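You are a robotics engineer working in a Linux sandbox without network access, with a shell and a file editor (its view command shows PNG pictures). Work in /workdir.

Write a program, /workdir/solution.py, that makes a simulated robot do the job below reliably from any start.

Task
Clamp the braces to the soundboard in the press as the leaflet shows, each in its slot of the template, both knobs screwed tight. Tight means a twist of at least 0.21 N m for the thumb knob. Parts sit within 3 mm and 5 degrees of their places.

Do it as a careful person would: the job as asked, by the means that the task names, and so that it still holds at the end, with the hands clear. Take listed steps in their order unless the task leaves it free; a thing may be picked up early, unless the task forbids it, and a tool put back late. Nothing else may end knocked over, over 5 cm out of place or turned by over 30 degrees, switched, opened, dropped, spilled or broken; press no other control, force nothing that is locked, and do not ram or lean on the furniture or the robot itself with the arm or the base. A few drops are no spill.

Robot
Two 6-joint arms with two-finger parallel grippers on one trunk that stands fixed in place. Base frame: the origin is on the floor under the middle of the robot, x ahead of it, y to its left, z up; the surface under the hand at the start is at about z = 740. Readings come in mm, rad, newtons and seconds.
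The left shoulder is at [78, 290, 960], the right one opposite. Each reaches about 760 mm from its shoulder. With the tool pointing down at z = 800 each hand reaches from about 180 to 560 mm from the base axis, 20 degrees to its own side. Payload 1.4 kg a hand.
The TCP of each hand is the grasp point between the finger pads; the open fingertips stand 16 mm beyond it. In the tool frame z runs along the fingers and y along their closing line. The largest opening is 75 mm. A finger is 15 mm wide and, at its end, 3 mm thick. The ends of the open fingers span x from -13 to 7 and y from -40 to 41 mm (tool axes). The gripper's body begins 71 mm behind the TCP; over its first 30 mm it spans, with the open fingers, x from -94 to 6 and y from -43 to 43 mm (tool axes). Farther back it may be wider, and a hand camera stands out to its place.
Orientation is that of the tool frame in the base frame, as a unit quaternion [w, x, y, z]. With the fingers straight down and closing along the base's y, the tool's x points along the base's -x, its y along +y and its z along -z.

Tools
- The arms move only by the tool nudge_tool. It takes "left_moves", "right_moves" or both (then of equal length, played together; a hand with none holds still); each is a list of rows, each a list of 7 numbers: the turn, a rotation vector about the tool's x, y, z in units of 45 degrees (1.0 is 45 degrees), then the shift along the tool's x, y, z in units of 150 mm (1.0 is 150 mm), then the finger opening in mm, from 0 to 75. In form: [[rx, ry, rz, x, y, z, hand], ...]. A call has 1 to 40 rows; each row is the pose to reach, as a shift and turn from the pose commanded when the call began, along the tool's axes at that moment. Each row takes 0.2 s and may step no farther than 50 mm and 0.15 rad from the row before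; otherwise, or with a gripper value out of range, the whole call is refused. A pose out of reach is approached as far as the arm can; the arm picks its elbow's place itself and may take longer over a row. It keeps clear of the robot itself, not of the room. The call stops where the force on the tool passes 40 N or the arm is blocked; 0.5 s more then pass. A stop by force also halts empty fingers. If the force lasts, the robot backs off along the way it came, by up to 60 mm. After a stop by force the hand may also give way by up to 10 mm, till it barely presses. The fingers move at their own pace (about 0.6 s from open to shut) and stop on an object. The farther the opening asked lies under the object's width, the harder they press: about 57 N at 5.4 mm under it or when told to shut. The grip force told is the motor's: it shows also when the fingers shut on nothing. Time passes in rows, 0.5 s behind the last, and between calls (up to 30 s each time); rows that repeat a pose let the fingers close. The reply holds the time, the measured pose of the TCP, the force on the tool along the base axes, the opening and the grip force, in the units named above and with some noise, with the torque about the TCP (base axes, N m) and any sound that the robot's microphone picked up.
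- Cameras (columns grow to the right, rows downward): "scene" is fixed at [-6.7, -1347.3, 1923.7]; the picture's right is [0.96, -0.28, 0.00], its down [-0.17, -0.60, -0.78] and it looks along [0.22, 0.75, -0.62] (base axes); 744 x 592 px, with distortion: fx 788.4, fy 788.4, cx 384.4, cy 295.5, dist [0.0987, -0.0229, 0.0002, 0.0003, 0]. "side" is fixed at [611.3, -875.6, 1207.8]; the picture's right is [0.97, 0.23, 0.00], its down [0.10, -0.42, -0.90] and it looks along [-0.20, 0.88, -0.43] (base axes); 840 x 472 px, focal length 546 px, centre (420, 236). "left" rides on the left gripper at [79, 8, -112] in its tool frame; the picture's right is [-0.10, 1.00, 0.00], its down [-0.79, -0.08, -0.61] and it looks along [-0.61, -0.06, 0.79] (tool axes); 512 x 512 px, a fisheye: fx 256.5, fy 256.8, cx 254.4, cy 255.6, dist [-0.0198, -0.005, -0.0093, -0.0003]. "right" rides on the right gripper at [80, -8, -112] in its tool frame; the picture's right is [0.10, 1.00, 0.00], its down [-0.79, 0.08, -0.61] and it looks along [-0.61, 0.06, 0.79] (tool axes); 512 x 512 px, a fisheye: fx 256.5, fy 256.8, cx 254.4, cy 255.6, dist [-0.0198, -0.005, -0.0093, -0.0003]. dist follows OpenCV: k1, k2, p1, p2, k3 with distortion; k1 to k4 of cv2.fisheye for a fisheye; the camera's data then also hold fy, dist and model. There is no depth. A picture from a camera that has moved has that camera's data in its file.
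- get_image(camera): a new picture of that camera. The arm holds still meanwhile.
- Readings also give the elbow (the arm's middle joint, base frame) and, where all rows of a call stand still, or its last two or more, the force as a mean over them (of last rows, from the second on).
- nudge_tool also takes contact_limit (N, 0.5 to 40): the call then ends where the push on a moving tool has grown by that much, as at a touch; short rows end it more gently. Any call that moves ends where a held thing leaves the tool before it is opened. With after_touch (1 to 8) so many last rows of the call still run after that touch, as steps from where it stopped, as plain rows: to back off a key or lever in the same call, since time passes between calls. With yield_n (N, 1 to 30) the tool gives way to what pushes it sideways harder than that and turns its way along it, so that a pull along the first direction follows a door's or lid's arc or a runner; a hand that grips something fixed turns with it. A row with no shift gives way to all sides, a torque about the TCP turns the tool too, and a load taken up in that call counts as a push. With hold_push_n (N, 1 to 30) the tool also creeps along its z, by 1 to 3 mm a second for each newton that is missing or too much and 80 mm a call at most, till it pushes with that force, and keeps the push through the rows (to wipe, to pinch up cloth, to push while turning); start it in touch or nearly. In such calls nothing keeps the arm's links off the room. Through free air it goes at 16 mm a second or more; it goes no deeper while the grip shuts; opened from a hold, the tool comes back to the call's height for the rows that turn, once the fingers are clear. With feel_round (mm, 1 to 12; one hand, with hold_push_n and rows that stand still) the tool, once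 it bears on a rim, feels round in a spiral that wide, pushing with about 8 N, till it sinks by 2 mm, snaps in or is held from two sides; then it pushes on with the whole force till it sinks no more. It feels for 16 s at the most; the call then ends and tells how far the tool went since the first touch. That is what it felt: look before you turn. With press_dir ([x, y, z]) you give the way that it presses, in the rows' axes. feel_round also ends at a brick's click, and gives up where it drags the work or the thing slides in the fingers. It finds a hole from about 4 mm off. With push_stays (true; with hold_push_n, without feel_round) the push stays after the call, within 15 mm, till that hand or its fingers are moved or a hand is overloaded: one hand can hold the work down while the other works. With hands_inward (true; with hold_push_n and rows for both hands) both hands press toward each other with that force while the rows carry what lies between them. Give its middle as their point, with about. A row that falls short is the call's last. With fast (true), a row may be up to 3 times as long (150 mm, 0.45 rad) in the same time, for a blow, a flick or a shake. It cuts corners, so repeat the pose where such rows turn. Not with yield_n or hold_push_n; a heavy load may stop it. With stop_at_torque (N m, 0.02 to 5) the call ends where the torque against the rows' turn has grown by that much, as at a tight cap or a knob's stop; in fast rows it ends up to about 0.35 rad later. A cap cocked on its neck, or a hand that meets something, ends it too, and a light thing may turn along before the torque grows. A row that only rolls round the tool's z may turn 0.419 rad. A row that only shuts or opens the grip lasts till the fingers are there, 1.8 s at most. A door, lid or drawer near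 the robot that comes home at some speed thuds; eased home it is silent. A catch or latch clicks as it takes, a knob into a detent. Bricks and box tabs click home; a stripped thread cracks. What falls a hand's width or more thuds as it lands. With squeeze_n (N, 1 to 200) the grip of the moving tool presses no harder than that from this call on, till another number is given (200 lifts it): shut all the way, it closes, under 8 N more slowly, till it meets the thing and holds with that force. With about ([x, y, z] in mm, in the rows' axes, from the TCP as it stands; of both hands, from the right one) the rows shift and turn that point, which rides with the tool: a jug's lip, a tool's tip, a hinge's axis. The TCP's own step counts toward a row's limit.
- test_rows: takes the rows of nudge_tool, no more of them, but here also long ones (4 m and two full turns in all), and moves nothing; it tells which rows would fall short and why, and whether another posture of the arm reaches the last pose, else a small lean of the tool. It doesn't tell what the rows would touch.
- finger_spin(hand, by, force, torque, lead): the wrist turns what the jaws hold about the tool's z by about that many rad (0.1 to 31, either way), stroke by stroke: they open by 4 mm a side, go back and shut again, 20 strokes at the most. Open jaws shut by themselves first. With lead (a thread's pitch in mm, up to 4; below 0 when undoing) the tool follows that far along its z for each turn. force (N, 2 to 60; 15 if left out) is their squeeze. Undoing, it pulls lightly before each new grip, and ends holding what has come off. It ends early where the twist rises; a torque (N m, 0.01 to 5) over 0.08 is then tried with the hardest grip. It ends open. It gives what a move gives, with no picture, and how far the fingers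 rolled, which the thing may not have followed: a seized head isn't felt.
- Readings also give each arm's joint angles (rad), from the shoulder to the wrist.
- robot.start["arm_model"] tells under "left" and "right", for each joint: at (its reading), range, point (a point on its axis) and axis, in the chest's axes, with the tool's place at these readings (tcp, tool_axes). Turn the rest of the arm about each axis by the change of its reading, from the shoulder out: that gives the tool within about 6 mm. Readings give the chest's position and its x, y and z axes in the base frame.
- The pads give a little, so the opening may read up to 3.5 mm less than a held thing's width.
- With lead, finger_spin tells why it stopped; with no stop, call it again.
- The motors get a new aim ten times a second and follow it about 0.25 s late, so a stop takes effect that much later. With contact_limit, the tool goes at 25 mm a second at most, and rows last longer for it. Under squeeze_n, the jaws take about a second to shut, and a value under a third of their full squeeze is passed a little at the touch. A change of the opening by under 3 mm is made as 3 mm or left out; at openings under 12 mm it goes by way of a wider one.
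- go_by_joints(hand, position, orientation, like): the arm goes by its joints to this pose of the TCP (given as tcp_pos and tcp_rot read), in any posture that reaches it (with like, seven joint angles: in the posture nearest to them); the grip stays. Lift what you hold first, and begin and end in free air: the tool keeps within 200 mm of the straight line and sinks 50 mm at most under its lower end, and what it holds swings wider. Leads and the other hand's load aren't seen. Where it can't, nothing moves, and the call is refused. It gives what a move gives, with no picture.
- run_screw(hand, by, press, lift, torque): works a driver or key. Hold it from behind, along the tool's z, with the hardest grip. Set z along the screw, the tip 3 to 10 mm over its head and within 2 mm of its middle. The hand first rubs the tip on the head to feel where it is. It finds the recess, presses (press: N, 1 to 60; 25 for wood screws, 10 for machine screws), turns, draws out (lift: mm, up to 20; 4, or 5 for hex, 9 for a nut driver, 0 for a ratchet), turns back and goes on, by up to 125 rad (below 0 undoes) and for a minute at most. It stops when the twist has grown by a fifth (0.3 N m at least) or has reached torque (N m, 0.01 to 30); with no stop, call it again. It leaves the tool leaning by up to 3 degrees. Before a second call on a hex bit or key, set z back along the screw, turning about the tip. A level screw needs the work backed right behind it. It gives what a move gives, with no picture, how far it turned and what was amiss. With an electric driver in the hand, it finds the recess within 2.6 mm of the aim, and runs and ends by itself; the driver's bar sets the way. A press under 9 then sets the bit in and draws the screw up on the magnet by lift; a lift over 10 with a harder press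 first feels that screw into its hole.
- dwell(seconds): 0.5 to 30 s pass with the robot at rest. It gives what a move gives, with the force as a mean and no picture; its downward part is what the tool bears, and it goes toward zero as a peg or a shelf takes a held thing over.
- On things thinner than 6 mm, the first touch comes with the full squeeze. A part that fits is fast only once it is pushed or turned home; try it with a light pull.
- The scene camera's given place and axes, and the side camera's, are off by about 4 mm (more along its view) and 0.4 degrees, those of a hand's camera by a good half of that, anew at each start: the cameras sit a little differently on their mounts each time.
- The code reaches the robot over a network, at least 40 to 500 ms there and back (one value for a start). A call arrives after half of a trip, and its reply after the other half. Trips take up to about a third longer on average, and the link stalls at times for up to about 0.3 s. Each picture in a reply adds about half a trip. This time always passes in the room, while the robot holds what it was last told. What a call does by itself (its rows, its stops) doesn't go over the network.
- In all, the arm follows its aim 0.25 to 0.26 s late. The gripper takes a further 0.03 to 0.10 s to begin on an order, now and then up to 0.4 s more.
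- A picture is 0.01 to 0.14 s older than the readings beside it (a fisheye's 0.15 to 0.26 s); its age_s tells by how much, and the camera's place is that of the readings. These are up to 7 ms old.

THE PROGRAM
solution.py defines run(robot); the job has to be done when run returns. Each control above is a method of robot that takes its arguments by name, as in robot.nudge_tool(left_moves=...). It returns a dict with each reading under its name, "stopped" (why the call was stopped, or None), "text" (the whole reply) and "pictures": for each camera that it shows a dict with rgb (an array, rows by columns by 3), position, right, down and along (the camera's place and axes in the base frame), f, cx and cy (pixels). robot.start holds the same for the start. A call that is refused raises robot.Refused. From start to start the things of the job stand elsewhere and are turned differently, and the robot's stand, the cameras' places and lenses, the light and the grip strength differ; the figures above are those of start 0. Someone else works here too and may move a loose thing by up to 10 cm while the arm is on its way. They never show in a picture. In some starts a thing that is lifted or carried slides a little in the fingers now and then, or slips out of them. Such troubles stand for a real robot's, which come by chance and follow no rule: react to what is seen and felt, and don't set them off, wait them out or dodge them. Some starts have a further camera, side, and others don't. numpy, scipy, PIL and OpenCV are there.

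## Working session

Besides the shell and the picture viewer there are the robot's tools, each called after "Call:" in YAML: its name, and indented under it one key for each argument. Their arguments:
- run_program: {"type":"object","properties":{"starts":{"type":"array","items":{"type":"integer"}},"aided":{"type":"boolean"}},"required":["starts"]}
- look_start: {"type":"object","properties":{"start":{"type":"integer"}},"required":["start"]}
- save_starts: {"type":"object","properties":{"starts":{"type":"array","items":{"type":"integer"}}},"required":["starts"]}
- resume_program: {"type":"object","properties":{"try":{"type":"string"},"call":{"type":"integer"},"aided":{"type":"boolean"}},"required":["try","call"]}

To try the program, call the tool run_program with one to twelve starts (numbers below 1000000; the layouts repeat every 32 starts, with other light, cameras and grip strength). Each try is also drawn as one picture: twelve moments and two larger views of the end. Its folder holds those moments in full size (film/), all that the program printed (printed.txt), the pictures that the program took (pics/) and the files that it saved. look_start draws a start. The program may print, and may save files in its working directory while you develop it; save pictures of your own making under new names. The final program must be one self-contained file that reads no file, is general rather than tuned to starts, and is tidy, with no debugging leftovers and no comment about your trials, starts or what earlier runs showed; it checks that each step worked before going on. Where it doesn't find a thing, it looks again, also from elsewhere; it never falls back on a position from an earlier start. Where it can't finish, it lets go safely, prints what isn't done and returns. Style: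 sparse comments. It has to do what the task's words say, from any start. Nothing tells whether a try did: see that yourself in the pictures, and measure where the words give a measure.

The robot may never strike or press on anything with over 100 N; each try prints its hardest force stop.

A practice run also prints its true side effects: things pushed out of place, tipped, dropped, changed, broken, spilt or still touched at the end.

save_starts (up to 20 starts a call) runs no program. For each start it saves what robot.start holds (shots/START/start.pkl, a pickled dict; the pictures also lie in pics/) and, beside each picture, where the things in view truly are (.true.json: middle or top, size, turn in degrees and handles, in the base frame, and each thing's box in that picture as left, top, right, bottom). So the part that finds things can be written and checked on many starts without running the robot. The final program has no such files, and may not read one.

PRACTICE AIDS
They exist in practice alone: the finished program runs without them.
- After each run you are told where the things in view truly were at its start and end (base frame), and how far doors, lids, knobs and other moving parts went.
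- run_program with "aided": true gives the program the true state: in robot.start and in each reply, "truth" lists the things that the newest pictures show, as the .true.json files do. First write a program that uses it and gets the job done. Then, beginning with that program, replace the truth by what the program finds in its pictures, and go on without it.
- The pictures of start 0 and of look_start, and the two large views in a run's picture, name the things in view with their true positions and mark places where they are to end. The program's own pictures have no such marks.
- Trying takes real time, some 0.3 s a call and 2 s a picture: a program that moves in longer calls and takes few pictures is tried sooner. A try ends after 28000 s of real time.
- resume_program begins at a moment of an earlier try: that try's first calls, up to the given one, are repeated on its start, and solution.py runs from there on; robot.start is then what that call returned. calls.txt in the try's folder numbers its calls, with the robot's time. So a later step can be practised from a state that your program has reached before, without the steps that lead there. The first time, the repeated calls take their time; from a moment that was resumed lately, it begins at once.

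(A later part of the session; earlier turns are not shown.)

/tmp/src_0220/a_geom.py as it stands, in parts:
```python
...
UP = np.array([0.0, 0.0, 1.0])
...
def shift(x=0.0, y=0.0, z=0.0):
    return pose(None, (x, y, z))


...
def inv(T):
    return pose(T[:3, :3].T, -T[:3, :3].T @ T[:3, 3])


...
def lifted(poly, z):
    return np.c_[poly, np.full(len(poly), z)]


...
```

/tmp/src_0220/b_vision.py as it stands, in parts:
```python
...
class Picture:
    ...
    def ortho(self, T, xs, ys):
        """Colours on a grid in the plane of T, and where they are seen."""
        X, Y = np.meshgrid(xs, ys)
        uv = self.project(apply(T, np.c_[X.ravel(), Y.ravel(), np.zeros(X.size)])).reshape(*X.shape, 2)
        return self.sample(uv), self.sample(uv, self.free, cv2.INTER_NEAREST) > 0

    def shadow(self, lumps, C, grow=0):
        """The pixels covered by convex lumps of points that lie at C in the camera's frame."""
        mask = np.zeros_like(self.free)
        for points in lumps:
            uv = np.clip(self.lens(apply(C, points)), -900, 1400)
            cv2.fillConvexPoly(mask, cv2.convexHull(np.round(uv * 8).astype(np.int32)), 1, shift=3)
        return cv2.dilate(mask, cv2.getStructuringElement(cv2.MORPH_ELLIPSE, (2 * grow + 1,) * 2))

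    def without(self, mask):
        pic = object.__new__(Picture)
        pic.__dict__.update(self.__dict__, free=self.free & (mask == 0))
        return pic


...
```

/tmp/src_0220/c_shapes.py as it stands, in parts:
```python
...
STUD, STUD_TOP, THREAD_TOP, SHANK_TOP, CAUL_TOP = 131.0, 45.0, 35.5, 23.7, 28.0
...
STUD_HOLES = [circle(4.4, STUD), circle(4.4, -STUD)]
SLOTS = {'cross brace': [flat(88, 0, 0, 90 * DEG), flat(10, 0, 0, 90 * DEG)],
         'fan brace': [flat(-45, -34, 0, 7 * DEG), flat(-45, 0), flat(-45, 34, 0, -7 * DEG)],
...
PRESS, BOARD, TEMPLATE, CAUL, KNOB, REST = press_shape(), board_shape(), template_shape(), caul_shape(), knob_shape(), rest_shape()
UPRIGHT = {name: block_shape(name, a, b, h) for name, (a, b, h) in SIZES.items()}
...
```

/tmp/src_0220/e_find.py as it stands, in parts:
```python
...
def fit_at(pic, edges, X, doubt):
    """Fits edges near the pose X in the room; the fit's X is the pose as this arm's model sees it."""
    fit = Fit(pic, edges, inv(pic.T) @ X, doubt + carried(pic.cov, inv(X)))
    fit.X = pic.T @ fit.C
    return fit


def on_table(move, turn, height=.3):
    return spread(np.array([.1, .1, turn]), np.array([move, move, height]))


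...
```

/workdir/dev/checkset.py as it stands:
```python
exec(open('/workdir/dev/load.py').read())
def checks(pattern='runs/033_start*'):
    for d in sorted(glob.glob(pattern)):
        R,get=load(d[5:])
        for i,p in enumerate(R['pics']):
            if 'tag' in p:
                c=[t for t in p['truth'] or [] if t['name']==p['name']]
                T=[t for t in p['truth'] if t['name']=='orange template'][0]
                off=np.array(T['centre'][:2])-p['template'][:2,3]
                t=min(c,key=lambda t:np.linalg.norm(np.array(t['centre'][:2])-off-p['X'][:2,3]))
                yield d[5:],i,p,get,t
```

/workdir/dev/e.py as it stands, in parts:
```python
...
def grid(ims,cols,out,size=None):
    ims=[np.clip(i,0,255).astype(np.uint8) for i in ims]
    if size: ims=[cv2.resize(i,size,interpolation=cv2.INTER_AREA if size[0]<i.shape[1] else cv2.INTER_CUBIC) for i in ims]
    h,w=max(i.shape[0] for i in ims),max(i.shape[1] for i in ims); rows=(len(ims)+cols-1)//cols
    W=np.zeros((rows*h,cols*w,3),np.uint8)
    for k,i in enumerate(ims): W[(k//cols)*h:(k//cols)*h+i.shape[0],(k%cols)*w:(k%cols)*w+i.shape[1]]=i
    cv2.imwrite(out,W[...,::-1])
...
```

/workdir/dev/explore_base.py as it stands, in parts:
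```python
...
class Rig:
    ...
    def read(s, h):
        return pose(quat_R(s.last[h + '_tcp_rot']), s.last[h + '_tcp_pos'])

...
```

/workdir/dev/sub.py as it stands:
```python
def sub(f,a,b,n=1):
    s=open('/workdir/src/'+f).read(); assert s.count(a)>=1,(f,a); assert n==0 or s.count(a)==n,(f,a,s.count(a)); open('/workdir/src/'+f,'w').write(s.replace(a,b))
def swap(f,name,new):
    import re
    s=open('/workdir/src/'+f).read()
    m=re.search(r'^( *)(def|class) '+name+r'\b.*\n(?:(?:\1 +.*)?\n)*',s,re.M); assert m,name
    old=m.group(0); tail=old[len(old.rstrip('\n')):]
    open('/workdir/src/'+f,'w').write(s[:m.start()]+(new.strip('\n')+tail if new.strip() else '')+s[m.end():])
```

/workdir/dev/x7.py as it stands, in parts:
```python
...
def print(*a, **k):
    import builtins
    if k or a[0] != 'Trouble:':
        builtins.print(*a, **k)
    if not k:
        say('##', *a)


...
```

View /tmp/v.png

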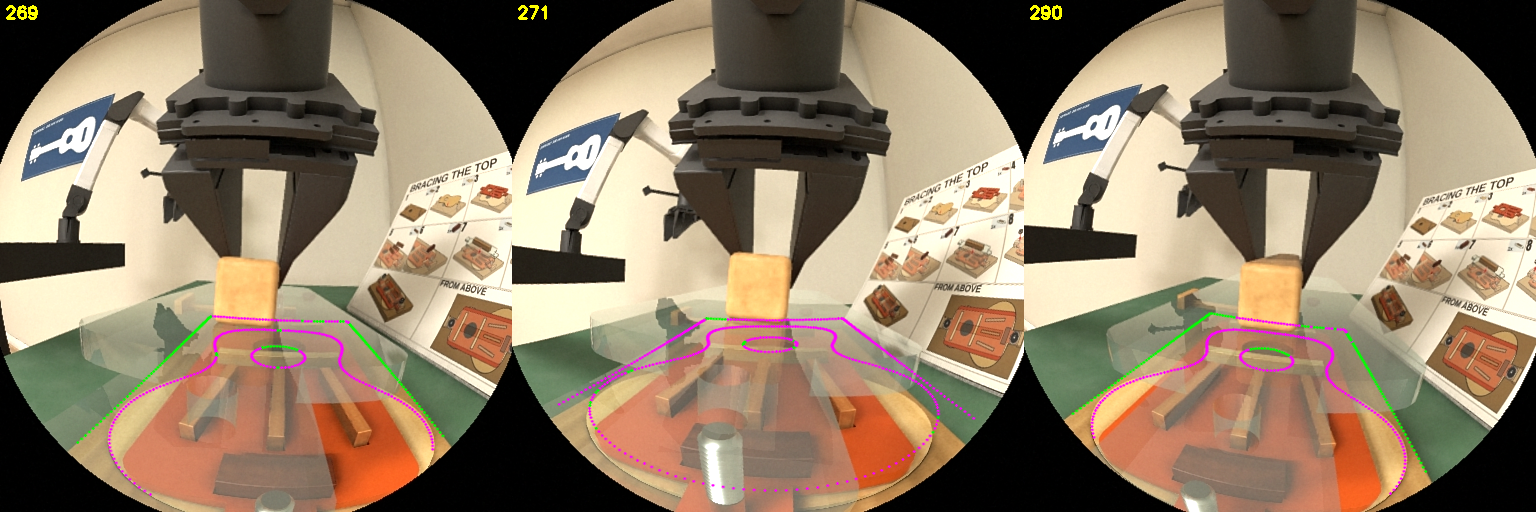

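```bash
cd /workdir && python3 - <<'E'
exec(open('dev/sub.py').read())
s=open('src/e_find.py').read()
s+='''

TOP_X, TOP_Y = np.arange(-106, 107.), np.arange(-55, 56.)


def blemishes(pic, X):
    """On a grid over the template at X: where its bare top should show, and where another colour is seen there."""
    img, seen = pic.without(pic.shadow(STUD_LUMPS, inv(pic.T) @ X, 3)).ortho(X @ shift(z=TEMPLATE.top), TOP_X, TOP_Y)
    holes = np.zeros(seen.shape, np.uint8)
    cv2.fillPoly(holes, [np.round((hole - (TOP_X[0], TOP_Y[0])) * 8).astype(np.int32) for hole in TEMPLATE.holes], 1, shift=3)
    bare = seen & (cv2.dilate(holes, np.ones((3, 3))) == 0)
    pale = np.log((img[..., 1] + img[..., 2] + 8) / (img[..., 0] + 8))
    odd = (pale > np.median(pale[bare]) + .2) | (img[..., 0] < .4 * np.median(img[bare, 0]))
    return bare, cv2.morphologyEx((bare & odd).astype(np.uint8), cv2.MORPH_OPEN, np.ones((2, 2))) > 0
'''
open('src/e_find.py','w').write(s)
sub('c_shapes.py','''SLOTS = {''','''STUD_LUMPS = [np.vstack([lifted(hole, 0), lifted(hole, STUD_TOP)]) for hole in STUD_HOLES]
SLOTS = {''')
E
cat > /tmp/s.py <<'E'
exec(open('/workdir/dev/checkset.py').read())
ims=[];L={}
for k,(run,i,p,get,t) in enumerate(checks()):
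    pic=get(i); T=p['template']; shape=UPRIGHT[p['name']]
    def cover(pic,items,grow=2):
        for s,X in items: pic=pic.without(pic.shadow(s.lumps,inv(pic.T)@X,grow))
        return pic
    others=[(UPRIGHT[n],X) for n,X in p['stack'] if n in UPRIGHT]
    fit=fit_at(cover(pic,others+[(shape,p['X'])]),TEMPLATE.edges,T,on_table(.5,.2))
    pic.T=T@inv(fit.X)@pic.T
    pic=cover(pic,others)
    bare,odd=blemishes(pic,T)
    def sil(grow):
        above=[P+UP*np.maximum(0,7-P[:,2:]) for P in shape.lumps]
        return ~pic.without(pic.shadow(above,inv(pic.T)@p['X'],grow)).ortho(T@shift(z=7),TOP_X,TOP_Y)[1]
    fill=odd[sil(0)&bare].mean(); spill=(odd&~sil(2)).sum()
    ok=t['centre'][2]==774 and t['tilt']==0
    L.setdefault((ok,k%2),[]).append(f"{p['name'][0]}{fill:.2f}/{spill}")
    if k%2 and (ok and spill>10 or not ok and len(ims)<8): ims.append(cv2.resize(np.dstack([odd*255,sil(0)*120,bare*120]).astype(np.uint8),None,fx=2,fy=2,interpolation=0))
for k in sorted(L): print(k,' '.join(L[k]))
grid(ims,3,'/tmp/v.png')
E
python3 /tmp/s.py
```

```text
(False, 0) c0.71/348 c0.79/616 f0.96/150 f0.95/459 c0.88/252 c0.70/708 f0.88/77 c0.20/830 f0.94/515 f0.84/127 c0.75/280 c0.95/331 c0.77/91 f0.93/475 t0.64/68
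(False, 1) c0.66/211 c0.90/648 f0.98/138 f0.94/377 c0.97/55 c0.77/688 f0.87/47 c0.41/846 f0.94/534 f0.81/100 c0.81/281 c0.96/520 c0.79/119 f0.91/484 t0.71/53
(True, 0) c0.60/4 c0.38/0 c0.79/4 f0.79/0 f0.76/0 f0.55/0 c0.36/0 c0.78/3 c0.41/125 c0.77/5 f0.76/0 f0.59/1 f0.57/0 t0.12/21 c0.78/0 c0.26/0 c0.72/0 f0.70/0 f0.51/0 f0.50/0 t0.16/0
(True, 1) c0.75/6 c0.71/8 c0.89/4 f0.79/0 f0.77/0 f0.45/0 c0.74/0 c0.81/4 c0.61/12 c0.86/0 f0.70/0 f0.56/0 f0.47/0 t0.50/49 c0.79/0 c0.68/4 c0.77/0 f0.66/0 f0.53/0 f0.50/0 t0.39/0
```

```bash
cd /workdir && ls && wc -l src/* && cat mk.sh && cat src/a_geom.py src/b_vision.py src/c_shapes.py
```

```text
__pycache__
dev
mk.sh
old
pics
runs
shots
solution.py
src
start0
t1.py
t2.py
v1.png
  193 src/a_geom.py
  188 src/b_vision.py
  155 src/c_shapes.py
  250 src/d_arm.py
  170 src/e_find.py
  166 src/f_bench.py
  143 src/g_plan.py
  246 src/h_hands.py
  275 src/i_job.py
 1786 total
#!/bin/bash
# mk.sh [x7[,more]] [checkpoint]
cd /workdir; cat src/*.py > solution.py
if [ -n "$1" ]; then cat dev/hook.py >> solution.py; for f in ${1//,/ }; do cat dev/$f.py >> solution.py; done; fi
if [ -n "$2" ]; then python3 - "$2" <<'PY'
import sys,zlib,base64,pickle
d=open('runs/'+sys.argv[1],'rb').read(); print('resume at call',pickle.loads(d)[0])
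open('solution.py','a').write('\nSTATE = %r\n'%base64.b64encode(zlib.compress(d)))
PY
fi
python3 -m py_compile solution.py && wc -l solution.py
python3 -m pyflakes solution.py 2>/dev/null | head
"""Clamps the braces to the soundboard in the press, guided by the two hand cameras."""
import itertools

import cv2
import numpy as np
from scipy.interpolate import CubicSpline
from scipy.spatial.transform import Rotation

DEG = np.pi / 180
TABLE = 740.0
UP = np.array([0.0, 0.0, 1.0])


class Trouble(Exception):
    """A step that did not work out."""


# Geometry

def unit(v):
    v = np.asarray(v, float)
    return v / np.linalg.norm(v, axis=-1, keepdims=True)


def rot(v):
    return cv2.Rodrigues(np.array(v, float))[0]


def rvec(R):
    return Rotation.from_matrix(R).as_rotvec()


def rx(a):
    c, s = np.cos(a), np.sin(a)
    return np.array([[1, 0, 0], [0, c, -s], [0, s, c]])


def ry(a):
    c, s = np.cos(a), np.sin(a)
    return np.array([[c, 0, s], [0, 1, 0], [-s, 0, c]])


def rz(a):
    c, s = np.cos(a), np.sin(a)
    return np.array([[c, -s, 0], [s, c, 0], [0, 0, 1]])


def pose(R=None, p=(0, 0, 0)):
    T = np.eye(4)
    if R is not None:
        T[:3, :3] = R
    T[:3, 3] = p
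    return T


def shift(x=0.0, y=0.0, z=0.0):
    return pose(None, (x, y, z))


def flat(x=0.0, y=0.0, z=0.0, yaw=0.0):
    return pose(rz(yaw), (x, y, z))


def yaw_of(T):
    return np.arctan2(T[1, 0], T[0, 0])


def tilt_of(T):
    return np.arccos(np.clip(T[2, 2], -1, 1))


def inv(T):
    return pose(T[:3, :3].T, -T[:3, :3].T @ T[:3, 3])


def apply(T, P):
    return np.asarray(P, float) @ T[:3, :3].T + T[:3, 3]


def twist(x):
    return pose(rot(x[:3]), x[3:6])


def untwist(T):
    return np.r_[rvec(T[:3, :3]), T[:3, 3]]


def adjoint(T):
    """Carries a twist from the frame T to the frame that T is given in."""
    R, p = T[:3, :3], T[:3, 3]
    A = np.zeros((6, 6))
    A[:3, :3] = A[3:, 3:] = R
    A[3:, :3] = np.array([[0, -p[2], p[1]], [p[2], 0, -p[0]], [-p[1], p[0], 0]]) @ R
    return A


def spread(turn, move):
    """Covariance of a twist from deviations in degrees and mm."""
    return np.diag(np.r_[np.ones(3) * turn * DEG, np.ones(3) * move] ** 2)


def carried(cov, T):
    A = adjoint(T)
    return A @ cov @ A.T


def apart(A, B):
    return float(np.linalg.norm(A[:2, 3] - B[:2, 3]))


def rect(a, b, x=0.0, y=0.0, turn=0.0):
    return np.array([[-a, -b], [a, -b], [a, b], [-a, b]]) / 2 @ rz(turn)[:2, :2].T + [x, y]


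def circle(r, x=0.0, y=0.0, n=48):
    a = np.arange(n) * 2 * np.pi / n
    return np.c_[x + r * np.cos(a), y + r * np.sin(a)]


def lifted(poly, z):
    return np.c_[poly, np.full(len(poly), z)]


def resample(poly, step, gap=0.0):
    """Points along a closed polygon with their tangents, kept a gap away from its corners."""
    d = np.roll(poly, -1, 0) - poly
    seg = np.linalg.norm(d, axis=1)
    a, tan, seg = poly[seg > 1e-6], unit(d[seg > 1e-6]), seg[seg > 1e-6]
    ends = np.r_[0, np.cumsum(seg)]
    n = max(1, round(ends[-1] / step))
    s = (np.arange(n) + .5) * ends[-1] / n
    sharp = ends[:-1][(tan * np.roll(tan, 1, 0)).sum(1) < .8]
    if gap and len(sharp):
        s = s[np.abs(s[:, None] - np.r_[sharp, sharp + ends[-1]]).min(1) > gap]
    i = np.searchsorted(ends, s) - 1
    return a[i] + tan[i] * (s - ends[i])[:, None], tan[i]


# Arm kinematics

SIDE = {'left': 1, 'right': -1}
SHOULDER = {hand: np.array([60.0, 300.0 * side, 960.0]) for hand, side in SIDE.items()}
UPPER, FORE, WRIST = 264.0, float(np.hypot(245, 60)), 74.0
CRANK = float(np.arctan2(60, 245))
TOOL = np.array([44.0, 0.0, 166.3])
Q_MIN = np.array([-2.583, -1.536, 0.035, -1.536, 0.035, -2.059]) + .02
Q_MAX = np.array([3.019, 2.059, 3.054, 1.536, 3.107, 2.059]) - .02
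Q_MIN[2] = CRANK + .12
DOWN = np.diag([-1.0, 1.0, -1.0])


def chain(hand, q):
    """Tool pose, joint points and joint axes for six joint angles."""
    s = SIDE[hand]
    R = rz(-s * q[0])
    p0 = SHOULDER[hand]
    p1 = p0 + R[:, 0] * 20
    y = R[:, 1]
    R = R @ ry(q[1])
    p2 = p1 + R[:, 2] * UPPER
    R = R @ ry(q[2] - np.pi / 2)
    p3 = p2 + R @ [245, 0, 60]
    R = R @ ry(q[3] - np.pi / 2)
    p4 = p3 - R[:, 2] * WRIST
    roll = s * R[:, 0]
    R = R @ rx(s * (q[4] - np.pi / 2))
    spin = s * R[:, 2]
    R = R @ rz(s * q[5]) @ DOWN
    return pose(R, p4 + R @ TOOL), np.array([p0, p1, p2, p3, p4, p4]), np.array([-s * UP, y, y, y, roll, spin])


def joints(hand, T):
    """Joint angles for tool poses (any leading axes), and the mm of stretch that the arm has left."""
    s = SIDE[hand]
    R = T[..., :3, :3]
    w = T[..., :3, 3] - R @ TOOL - SHOULDER[hand]
    a = np.arctan2(w[..., 1], w[..., 0])
    c, n = np.cos(a)[..., None], np.sin(a)[..., None]
    out, across = c * R[..., 0, :] + n * R[..., 1, :], c * R[..., 1, :] - n * R[..., 0, :]
    pitch = np.arctan2(-out[..., 2], -R[..., 2, 2])
    roll = np.arcsin(np.clip(across[..., 2], -1, 1))
    spin = np.arctan2(-across[..., 0], across[..., 1])
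    u = np.hypot(w[..., 0], w[..., 1]) - 20 + WRIST * np.sin(pitch)
    v = w[..., 2] + WRIST * np.cos(pitch)
    d = np.hypot(u, v)
    bend = np.arccos(np.clip((d * d - UPPER ** 2 - FORE ** 2) / (2 * UPPER * FORE), -1, np.cos(.12)))
    lift = np.arctan2(u, v) - np.arctan2(FORE * np.sin(bend), UPPER + FORE * np.cos(bend))
    q = [-s * a, lift, bend + CRANK, pitch + np.pi - lift - bend - CRANK, np.pi / 2 + s * roll, s * spin]
    return np.stack(q, -1), UPPER + FORE - d


def screws(points, axes):
    return np.vstack([axes.T, np.cross(points, axes).T])


# Pictures and edges

GAMMA = 1.75


class Picture:
    """A fisheye picture. T is the camera's pose, cov its uncertainty, free the pixels that are not covered."""

    def __init__(self, data):
        self.img = np.ascontiguousarray(data['rgb'], np.float32)
        self.f = np.array([data['f'], data['fy']], float)
        self.c = np.array([data['cx'], data['cy']], float)
        self.k = np.array(data['dist'], float)
        h, w = self.img.shape[:2]
        self.free = (np.hypot(*np.meshgrid(np.arange(w) - self.c[0], np.arange(h) - self.c[1])) < 1.02 * self.f[0]).astype(np.uint8)
        self.T, self.cov = np.eye(4), np.zeros((6, 6))

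    def stretch(self, angle):
        u, k = np.minimum(angle, 1.3) ** 2, self.k
        return 1 + u * (k[0] + u * (k[1] + u * (k[2] + u * k[3])))

    def lens(self, P):
        r = np.hypot(P[:, 0], P[:, 1]) + 1e-9
        angle = np.arctan2(r, P[:, 2])
        return P[:, :2] * (angle * self.stretch(angle) / r)[:, None] * self.f + self.c

    def project(self, P):
        return self.lens(apply(inv(self.T), np.reshape(P, (-1, 3))))

    def on_plane(self, uv, z):
        d = (np.reshape(uv, (-1, 2)) - self.c) / self.f
        angle = r = np.hypot(d[:, 0], d[:, 1]) + 1e-9
        for _ in range(5):
            angle = r / self.stretch(angle)
        ray = np.c_[d * (np.sin(angle) / r)[:, None], np.cos(angle)] @ self.T[:3, :3].T
        return self.T[:3, 3] + ray * ((z - self.T[2, 3]) / np.minimum(ray[:, 2], -1e-3))[:, None]

    def sample(self, uv, img=None, mode=cv2.INTER_LINEAR):
        uv = np.asarray(uv, np.float32)
        return cv2.remap(self.img if img is None else img, uv[..., 0], uv[..., 1], mode)

    def ortho(self, T, xs, ys):
        """Colours on a grid in the plane of T, and where they are seen."""
        X, Y = np.meshgrid(xs, ys)
        uv = self.project(apply(T, np.c_[X.ravel(), Y.ravel(), np.zeros(X.size)])).reshape(*X.shape, 2)
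        return self.sample(uv), self.sample(uv, self.free, cv2.INTER_NEAREST) > 0

    def shadow(self, lumps, C, grow=0):
        """The pixels covered by convex lumps of points that lie at C in the camera's frame."""
        mask = np.zeros_like(self.free)
        for points in lumps:
            uv = np.clip(self.lens(apply(C, points)), -900, 1400)
            cv2.fillConvexPoly(mask, cv2.convexHull(np.round(uv * 8).astype(np.int32)), 1, shift=3)
        return cv2.dilate(mask, cv2.getStructuringElement(cv2.MORPH_ELLIPSE, (2 * grow + 1,) * 2))

    def without(self, mask):
        pic = object.__new__(Picture)
        pic.__dict__.update(self.__dict__, free=self.free & (mask == 0))
        return pic


class Edges:
    """Points on a body's edges: place, tangent, the normals of both faces, colour step and kind."""
    OUTLINE, MARK, LINE = range(3)

    def __init__(self, P, T, N1, N2, w, kind):
        self.P, self.T, self.N1, self.N2, self.w = (np.broadcast_to(np.asarray(a, float), (len(P), 3)) for a in (P, T, N1, N2, w))
        self.kind = np.broadcast_to(kind, len(P))

    def fields(self):
        return self.P, self.T, self.N1, self.N2, self.w, self.kind

    def __add__(self, other):
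        return Edges(*map(np.concatenate, zip(self.fields(), other.fields())))

    def __getitem__(self, keep):
        return Edges(*(a[keep] for a in self.fields()))

    def raised(self, z):
        return Edges(self.P + UP * z, *self.fields()[1:])

    def coloured(self, w):
        return Edges(*self.fields()[:4], w, self.kind)


def ring(poly, z, w, kind=Edges.MARK, step=3.0, up=1.0):
    """Edges along a level polygon that has its matter on the left."""
    p, t = resample(poly, step, 1.0)
    return Edges(lifted(p, z), lifted(t, 0), UP * up, lifted(t[:, ::-1] * [1, -1], 0), w, kind)


def prism(poly, z0, z1, w, step=3.0):
    return ring(poly, z1, w, Edges.OUTLINE, step) + ring(poly, z0, w, Edges.OUTLINE, step, -1.0)


def moulded(poly, profile, w, step):
    """Silhouette edges of a body whose outline is inset by so much at each height."""
    p, t = resample(poly, step, 1.0 + profile[-1][0])
    out = lifted(t[:, ::-1] * [1, -1], 0)
    normals = [-UP] + [out * rise + UP * inward for inward, rise in unit(np.diff(profile, axis=0))] + [UP]
    rings = [Edges(lifted(p, z) - out * inset, lifted(t, 0), a, b, w, Edges.OUTLINE) for (inset, z), a, b in zip(profile, normals, normals[1:])]
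    return sum(rings[1:], rings[0])


def stroke(a, b, n, facing, out, w, kind=Edges.MARK):
    return Edges(np.linspace(a, b, n), unit(np.subtract(b, a)), facing, out, w, kind)


def block(a, b, h, foot, w):
    """Edges of an upright block with a chamfer (inset, height) round its foot; its ends get as many points as its sides."""
    edges = [stroke((x, y, foot[1] + 1.2), (x, y, h - 1.5), max(2, int(h / 1.5) - 2), (np.sign(x), 0, 0), (0, np.sign(y), 0), w, Edges.OUTLINE)
             for x, y in rect(a, b)]
    for k, (length, across, step) in enumerate([(b, a, .7), (a, b, 5)] * 2):
        out, along = rz(k * np.pi / 2).T[:2]
        slope = unit(out * foot[1] - UP * foot[0])
        for inset, z, *faces, kind in ((foot[0], 0, -UP, slope, Edges.OUTLINE), (0, foot[1], slope, out, Edges.OUTLINE), (0, h, UP, out, Edges.MARK)):
            middle, half = out * (across / 2 - inset) + UP * z, along * (length / 2 - 1.2 - inset)
            edges.append(stroke(middle - half, middle + half, int(length / step), *faces, w, kind))
    return sum(edges[1:], edges[0])


def locate(pic, E, C):
    """Indices, pixels, outward normals and pose derivatives of the edges that face the camera."""
    eye = inv(C)[:3, 3] - E.P
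    one, two = (eye * E.N1).sum(1) > 0, (eye * E.N2).sum(1) > 0
    X = apply(C, E.P)
    uv = pic.lens(X)
    free = pic.sample(uv[None], pic.free, cv2.INTER_NEAREST)[0] > 0
    idx = np.flatnonzero(np.where(E.kind == Edges.OUTLINE, one != two, one) & free)
    X, uv = X[idx], uv[idx]
    D = np.stack([(pic.lens(X + e) - uv) / .01 for e in np.eye(3) * .01], 2) @ C[:3, :3]
    n = unit(np.einsum('nij,nj->ni', D, E.T[idx])[:, ::-1] * [1, -1] + 1e-12)
    g = np.einsum('ni,nij->nj', n, D)
    out = E.N2[idx] + E.N1[idx] * (E.kind[idx] == Edges.OUTLINE)[:, None]
    sign = np.where((g * out).sum(1) < 0, -1.0, 1.0)[:, None]
    return idx, uv, n * sign, np.c_[np.cross(E.P[idx], g), g] * sign


def find_edges(pic, uv, n, w, line, reach):
    """Offset along n and strength of the best colour step, or dark line, near each pixel; where w is zero any step counts."""
    s = np.arange(-reach - 1.5, reach + 1.6, .5)
    grid = uv[:, None] + s[None, :, None] * n[:, None]
    along = n[:, None, ::-1] * [1, -1]
    v = sum(pic.sample(grid + k * along) for k in (-1.2, 0, 1.2)) / 3
    if reach < 4:
        level = v.mean(1, keepdims=True) + 5
        v = level * (v / level) ** GAMMA / GAMMA
    v = v[:, :-2] * .25 + v[:, 1:-1] * .5 + v[:, 2:] * .25
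    step = np.where(line[:, None, None], v[:, :-4] + v[:, 4:] - 2 * v[:, 2:-2], (v[:, :-4] + v[:, 1:-3] - v[:, 3:-1] - v[:, 4:]) / 2)
    score = np.where(w.any(1)[:, None], np.einsum('nsc,nc->ns', step, w), .6 * np.linalg.norm(step, axis=2))
    s = s[3:-3]
    free = pic.sample(grid[:, 3:-3], pic.free, cv2.INTER_NEAREST) > 0
    peak = np.zeros_like(free)
    peak[:, 1:-1] = (score[:, 1:-1] >= score[:, :-2]) & (score[:, 1:-1] > score[:, 2:]) & free[:, :-2] & free[:, 2:]
    i = np.arange(len(uv))
    j = np.clip((np.where(peak, score, 0) * np.exp(-(s / reach) ** 2)).argmax(1), 1, len(s) - 2)
    a, b, c = score[i, j - 1], score[i, j], score[i, j + 1]
    return s[j] + .25 * np.clip((a - c) / np.minimum(a - 2 * b + c, -1e-6), -1, 1), np.where(peak[i, j], b, 0)


class Fit:
    """A body's pose C in the camera's frame, found from its edges; cov is the doubt about the guess, in the body's frame."""

    def __init__(self, pic, E, guess, cov, reach=None):
        self.C, self.info, self.cov, self.good, self.share = guess, np.zeros((6, 6)), cov, 0, 0.0
        prior = np.linalg.inv(cov)
        idx, uv, n, J = locate(pic, E, guess)
        if len(idx) < 8:
            return
        if reach is None:
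            reach = min(36, 2.5 * np.sqrt(np.einsum('ni,ij,nj->n', J, cov, J).mean()))
        for reach in [r for r in (36, 25, 16, 10, 6, 4) if r < reach * 1.3] + [3, 2]:
            idx, uv, n, J = locate(pic, E, self.C)
            if len(idx) < 8:
                return
            off, strength = find_edges(pic, uv, n, E.w[idx], E.kind[idx] == Edges.LINE, reach)
            so_far, x = untwist(inv(guess) @ self.C), np.zeros(6)
            for soft in (reach * .6, reach * .3, reach * .2, max(reach * .12, .4)):
                weight = (strength > 3) / (1 + ((off - J @ x) / soft) ** 2) ** 2 / max(soft, .7) ** 2
                info = (J.T * weight) @ J
                x = np.linalg.solve(info + prior, (J.T * weight) @ off - prior @ so_far)
            self.C = self.C @ twist(x)
        good = (strength > 3) & (np.abs(off - J @ x) < .8)
        self.info, self.cov = info, np.linalg.inv(info + prior)
        self.good, self.share = int(good.sum()), float(good.mean())
        self.seen, self.hits, self.strength = idx, good, strength


# The gripper

MOUNT = {'left': twist([-0.4965, -0.5479, 1.6022, 79.5, 7.6, -112.1]), 'right': twist([-0.5336, -0.4842, 1.4160, 79.7, -7.8, -112.2])}
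FINGER = np.array([[16, -3, 2.6], [6, -12, 4.5], [-12, -29, 8], [-36, -52, 18], [-45, -92, 22], [-71, -92, 25]])  # z, back edge, thickness


def box_points(low, high, step):
    axes = [np.linspace(a, b, max(2, round((b - a) / step) + 1)) for a, b in zip(low, high)]
    P = np.stack(np.meshgrid(*axes), -1).reshape(-1, 3)
    return P[(np.isclose(P, low) | np.isclose(P, high)).any(1)]


def finger_lumps(width):
    lumps = []
    for side in (1, -1):
        for a, b in zip(FINGER, FINGER[1:]):
            levels = np.linspace(a, b, 4)
            lumps.append(np.array([(x, side * (width / 2 + y), z) for z, back, thick in levels
                                   for x in np.linspace(back, 7, 4) for y in (0, thick)]))
    return lumps


BODY = [box_points((-94, -44, -101), (7, 44, -66), 15), box_points((-75, -30, -190), (-13, 30, -101), 30)]
CAMERA = box_points((66, -22, -138), (98, 22, -107), 15)


def finger_edges(width):
    edges = []
    for side in (1, -1):
        def at(x, y, z):
            return x, side * (width / 2 + y), z
        for a, b, n, out in ((at(6.7, 3.5, 11.5), at(6.7, 7.1, -9), 10, (0, side, 0)), (at(6.7, 11.7, -21.5), at(6.7, 23, -48.5), 10, (0, side, 0)),
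                             (at(6.7, .6, 15.2), at(6.7, 1.4, 15.2), 3, UP), (at(-18, 0, -1), at(-38, 1.55, -21.6), 8, (0, -side, 0))):
            edges.append(stroke(a, b, n, (.6, 0, -.8), out, (-.3, -.6, -.1)))
    return sum(edges[1:], edges[0])


def pointing(heading, tilt=0.0, lean=0.0):
    """Tool axes: fingers down with the camera behind, tipped ahead by tilt and to the left by lean."""
    return rz(heading) @ ry(-tilt) @ rx(lean) @ DOWN


# The things

def eared(a, b, r, tip, half, ear_r):
    """Outline of a plate with round corners and an ear at each end."""
    arc = circle(1, n=24)[:7]
    quarter = np.vstack([[tip - ear_r, half - ear_r] + ear_r * arc, [a, half], [a - r, b - r] + r * arc])
    upper = np.vstack([quarter, quarter[::-1] * [-1, 1]])
    return np.vstack([upper, -upper])


def guitar():
    radii = np.array([118.1, 118.8, 119.3, 118.7, 113.9, 102.7, 84.8, 67.5, 59.6, 55.9, 55.0, 56.1, 59.6, 66.2, 75.1, 86.4, 97.7,
                      107.5, 115.4, 120.7, 122.7, 122.2, 120.5, 119.2, 118.6])
    radii = np.r_[radii, radii[-2::-1]]
    spline = CubicSpline(np.linspace(0, 240, len(radii)), radii, bc_type='periodic')
    return spline(np.arange(240))[:, None] * circle(1, n=240)


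def tabbed(body, tip, half):
    upper = body[body[:, 1] > half + 1.5]
    upper = np.vstack([[tip, half], [upper[0, 0], half], upper, [upper[-1, 0], half], [-tip, half]])
    return np.vstack([upper, upper[::-1] * [1, -1]])


def slices(outline, z0, z1, step=12.0):
    """A plate cut into convex lumps."""
    p = np.vstack([resample(outline, 2.0)[0], outline])
    cuts = np.linspace(p[:, 0].min(), p[:, 0].max(), 2 + int(np.ptp(p[:, 0]) / step))
    strips = [p[(p[:, 0] >= a - 1) & (p[:, 0] <= b + 1)] for a, b in zip(cuts, cuts[1:])]
    return [np.vstack([lifted(s, z0), lifted(s, z1)]) for s in strips]


class Shape:
    """Edges to fit, lumps that hide what is behind, and boxes (x, y, half length, half width, top) to keep clear of."""

    def __init__(self, name, edges, lumps, boxes, outline, top, holes=(), weight=.1, squeeze=30):
        self.name, self.edges, self.lumps, self.boxes = name, edges, lumps, np.array(boxes, float)
        self.outline, self.top, self.holes, self.weight, self.squeeze = outline, top, holes, weight, squeeze
        self.grasps, self.rough = [], []
        self.ends = np.outer([1, -1], [np.clip(outline[:, 0].max(), 20, STUD) if name != 'caul' else STUD, 0, 0])


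STUD, STUD_TOP, THREAD_TOP, SHANK_TOP, CAUL_TOP = 131.0, 45.0, 35.5, 23.7, 28.0
TIGHT = .33  # N m beyond the wrist's friction, well over the .21 that is asked
FOOT = (1.0, 1.5)  # inset and height of the chamfer round a brace's foot
WOOD, PALE = (1, -1, 0), (.7, -.3, 0)
SOUND_HOLE = circle(23, 46)
HOLES = np.array([(STUD, 0, 0), (-STUD, 0, 0)])
STUD_HOLES = [circle(4.4, STUD), circle(4.4, -STUD)]
STUD_LUMPS = [np.vstack([lifted(hole, 0), lifted(hole, STUD_TOP)]) for hole in STUD_HOLES]
SLOTS = {'cross brace': [flat(88, 0, 0, 90 * DEG), flat(10, 0, 0, 90 * DEG)],
         'fan brace': [flat(-45, -34, 0, 7 * DEG), flat(-45, 0), flat(-45, 34, 0, -7 * DEG)],
         'tail block': [flat(-100, 0, 0, 90 * DEG)]}
SIZES = {'cross brace': (88, 9, 16), 'fan brace': (68, 7, 16), 'tail block': (40, 16, 16)}


def press_shape():
    outline = rect(328, 184)
    edges = ring(rect(327.8, 183.4), -1.25, WOOD, Edges.OUTLINE, 4) + ring(rect(327, 182.7), -21.5, WOOD, Edges.OUTLINE, 4, -1.0)
    edges += ring(circle(23.2, 46), 0, (-.4, -.2, 0)) + ring(guitar(), 0, (.4, .3, 0), Edges.LINE)
    boxes = [(0, 0, 164, 92, 0)] + [(s * x, 0, a, b, top) for s in (1, -1) for x, a, b, top in ((STUD, 4, 4, STUD_TOP), (154, 7, 21, 18))]
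    return Shape('press', edges, slices(outline, -21, 0, 40), boxes, outline, 0, [SOUND_HOLE])


def board_shape():
    outline = tabbed(guitar(), 144, 14.1)
    edges = prism(outline, 0, 2, PALE) + ring(circle(22.9, 46.2)[::-1], 2, (.4, .2, 0), step=2.5)
    for hole in STUD_HOLES:
        edges += ring(hole[::-1], 2, (.5, 0, 0), step=1.5)
    return Shape('soundboard', edges, slices(outline, 0, 2), [(0, 0, 120, 85, 2), (0, 0, 144, 14, 2)], outline, 2, [SOUND_HOLE], .5, 25)


def template_shape():
    outline, bright = eared(112, 60, 12.3, 144, 15, 5), (1, -.7, -.2)
    holes = [SOUND_HOLE] + [rect(SIZES[name][0] + 1.4, SIZES[name][1] + 1.4, *S[:2, 3], yaw_of(S)) for name in SLOTS for S in SLOTS[name]]
    edges = ring(outline, 7, bright)
    for hole in holes + STUD_HOLES:
        edges += ring(hole[::-1], 7, bright, step=2.5)
    return Shape('template', edges, slices(outline, 0, 7), [(0, 0, 112, 60, 7), (0, 0, 144, 15, 7)], outline, 7, holes, 1.8, 40)


def caul_shape():
    handle, haze = rect(171, 21.8), (.8, -.5, .6)
    edges = prism(eared(117.3, 50, 12.2, 160.4, 17, 5), 2.2, 8.8, haze) + moulded(handle, [(0, 12.2), (0, 30.2), (2, 32.2)], (1, -.5, -.5), 2)
    for hole in STUD_HOLES:
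        edges += ring(hole[::-1], 9, haze, step=1.5)
    boxes = [(0, 0, 117, 50, 10), (0, 0, 160, 17, 10), (0, 0, 86, 11, 34)]
    return Shape('caul', edges, slices(handle, 10, 34, 30), boxes, handle, 30, weight=3.0, squeeze=55)


def block_shape(name, a, b, h):
    outline, hue = rect(a, b), (1, -.55, -.1)
    edges = block(a, b, h - .2, FOOT, hue) if h >= b else block(a, b - .8, h - .2, (.1, .3), hue)
    return Shape(name, edges, [np.vstack([lifted(outline, 0), lifted(outline, h)])], [(0, 0, a / 2, b / 2, h)], outline, h, squeeze=40)


def knob_shape():
    outline = circle(15.7, n=12)
    edges = moulded(circle(14.95), [(0, 5.9), (0, 15.3), (1.5, 17)], (.4, -1, .3), 1.5) + ring(circle(4.1)[::-1], 17, (.3, .3, .3), step=1.0)
    return Shape('knob', edges, [np.vstack([lifted(outline, 0), lifted(outline, 17)])], [(0, 0, 14, 14, 17)], outline, 17)


def rest_shape():
    outline = rect(164, 80, -15)
    return Shape('rest', None, slices(outline, 0, 24, 60), [(59, 0, 8, 40, 24), (-89, 0, 8, 40, 24), (-15, 0, 70, 15, 10)], outline, 24)


PRESS, BOARD, TEMPLATE, CAUL, KNOB, REST = press_shape(), board_shape(), template_shape(), caul_shape(), knob_shape(), rest_shape()
UPRIGHT = {name: block_shape(name, a, b, h) for name, (a, b, h) in SIZES.items()}
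LYING = {name: block_shape(name, a, h, b) for name, (a, b, h) in SIZES.items() if b < h}
SMALL = [KNOB, *UPRIGHT.values(), *LYING.values()]
```

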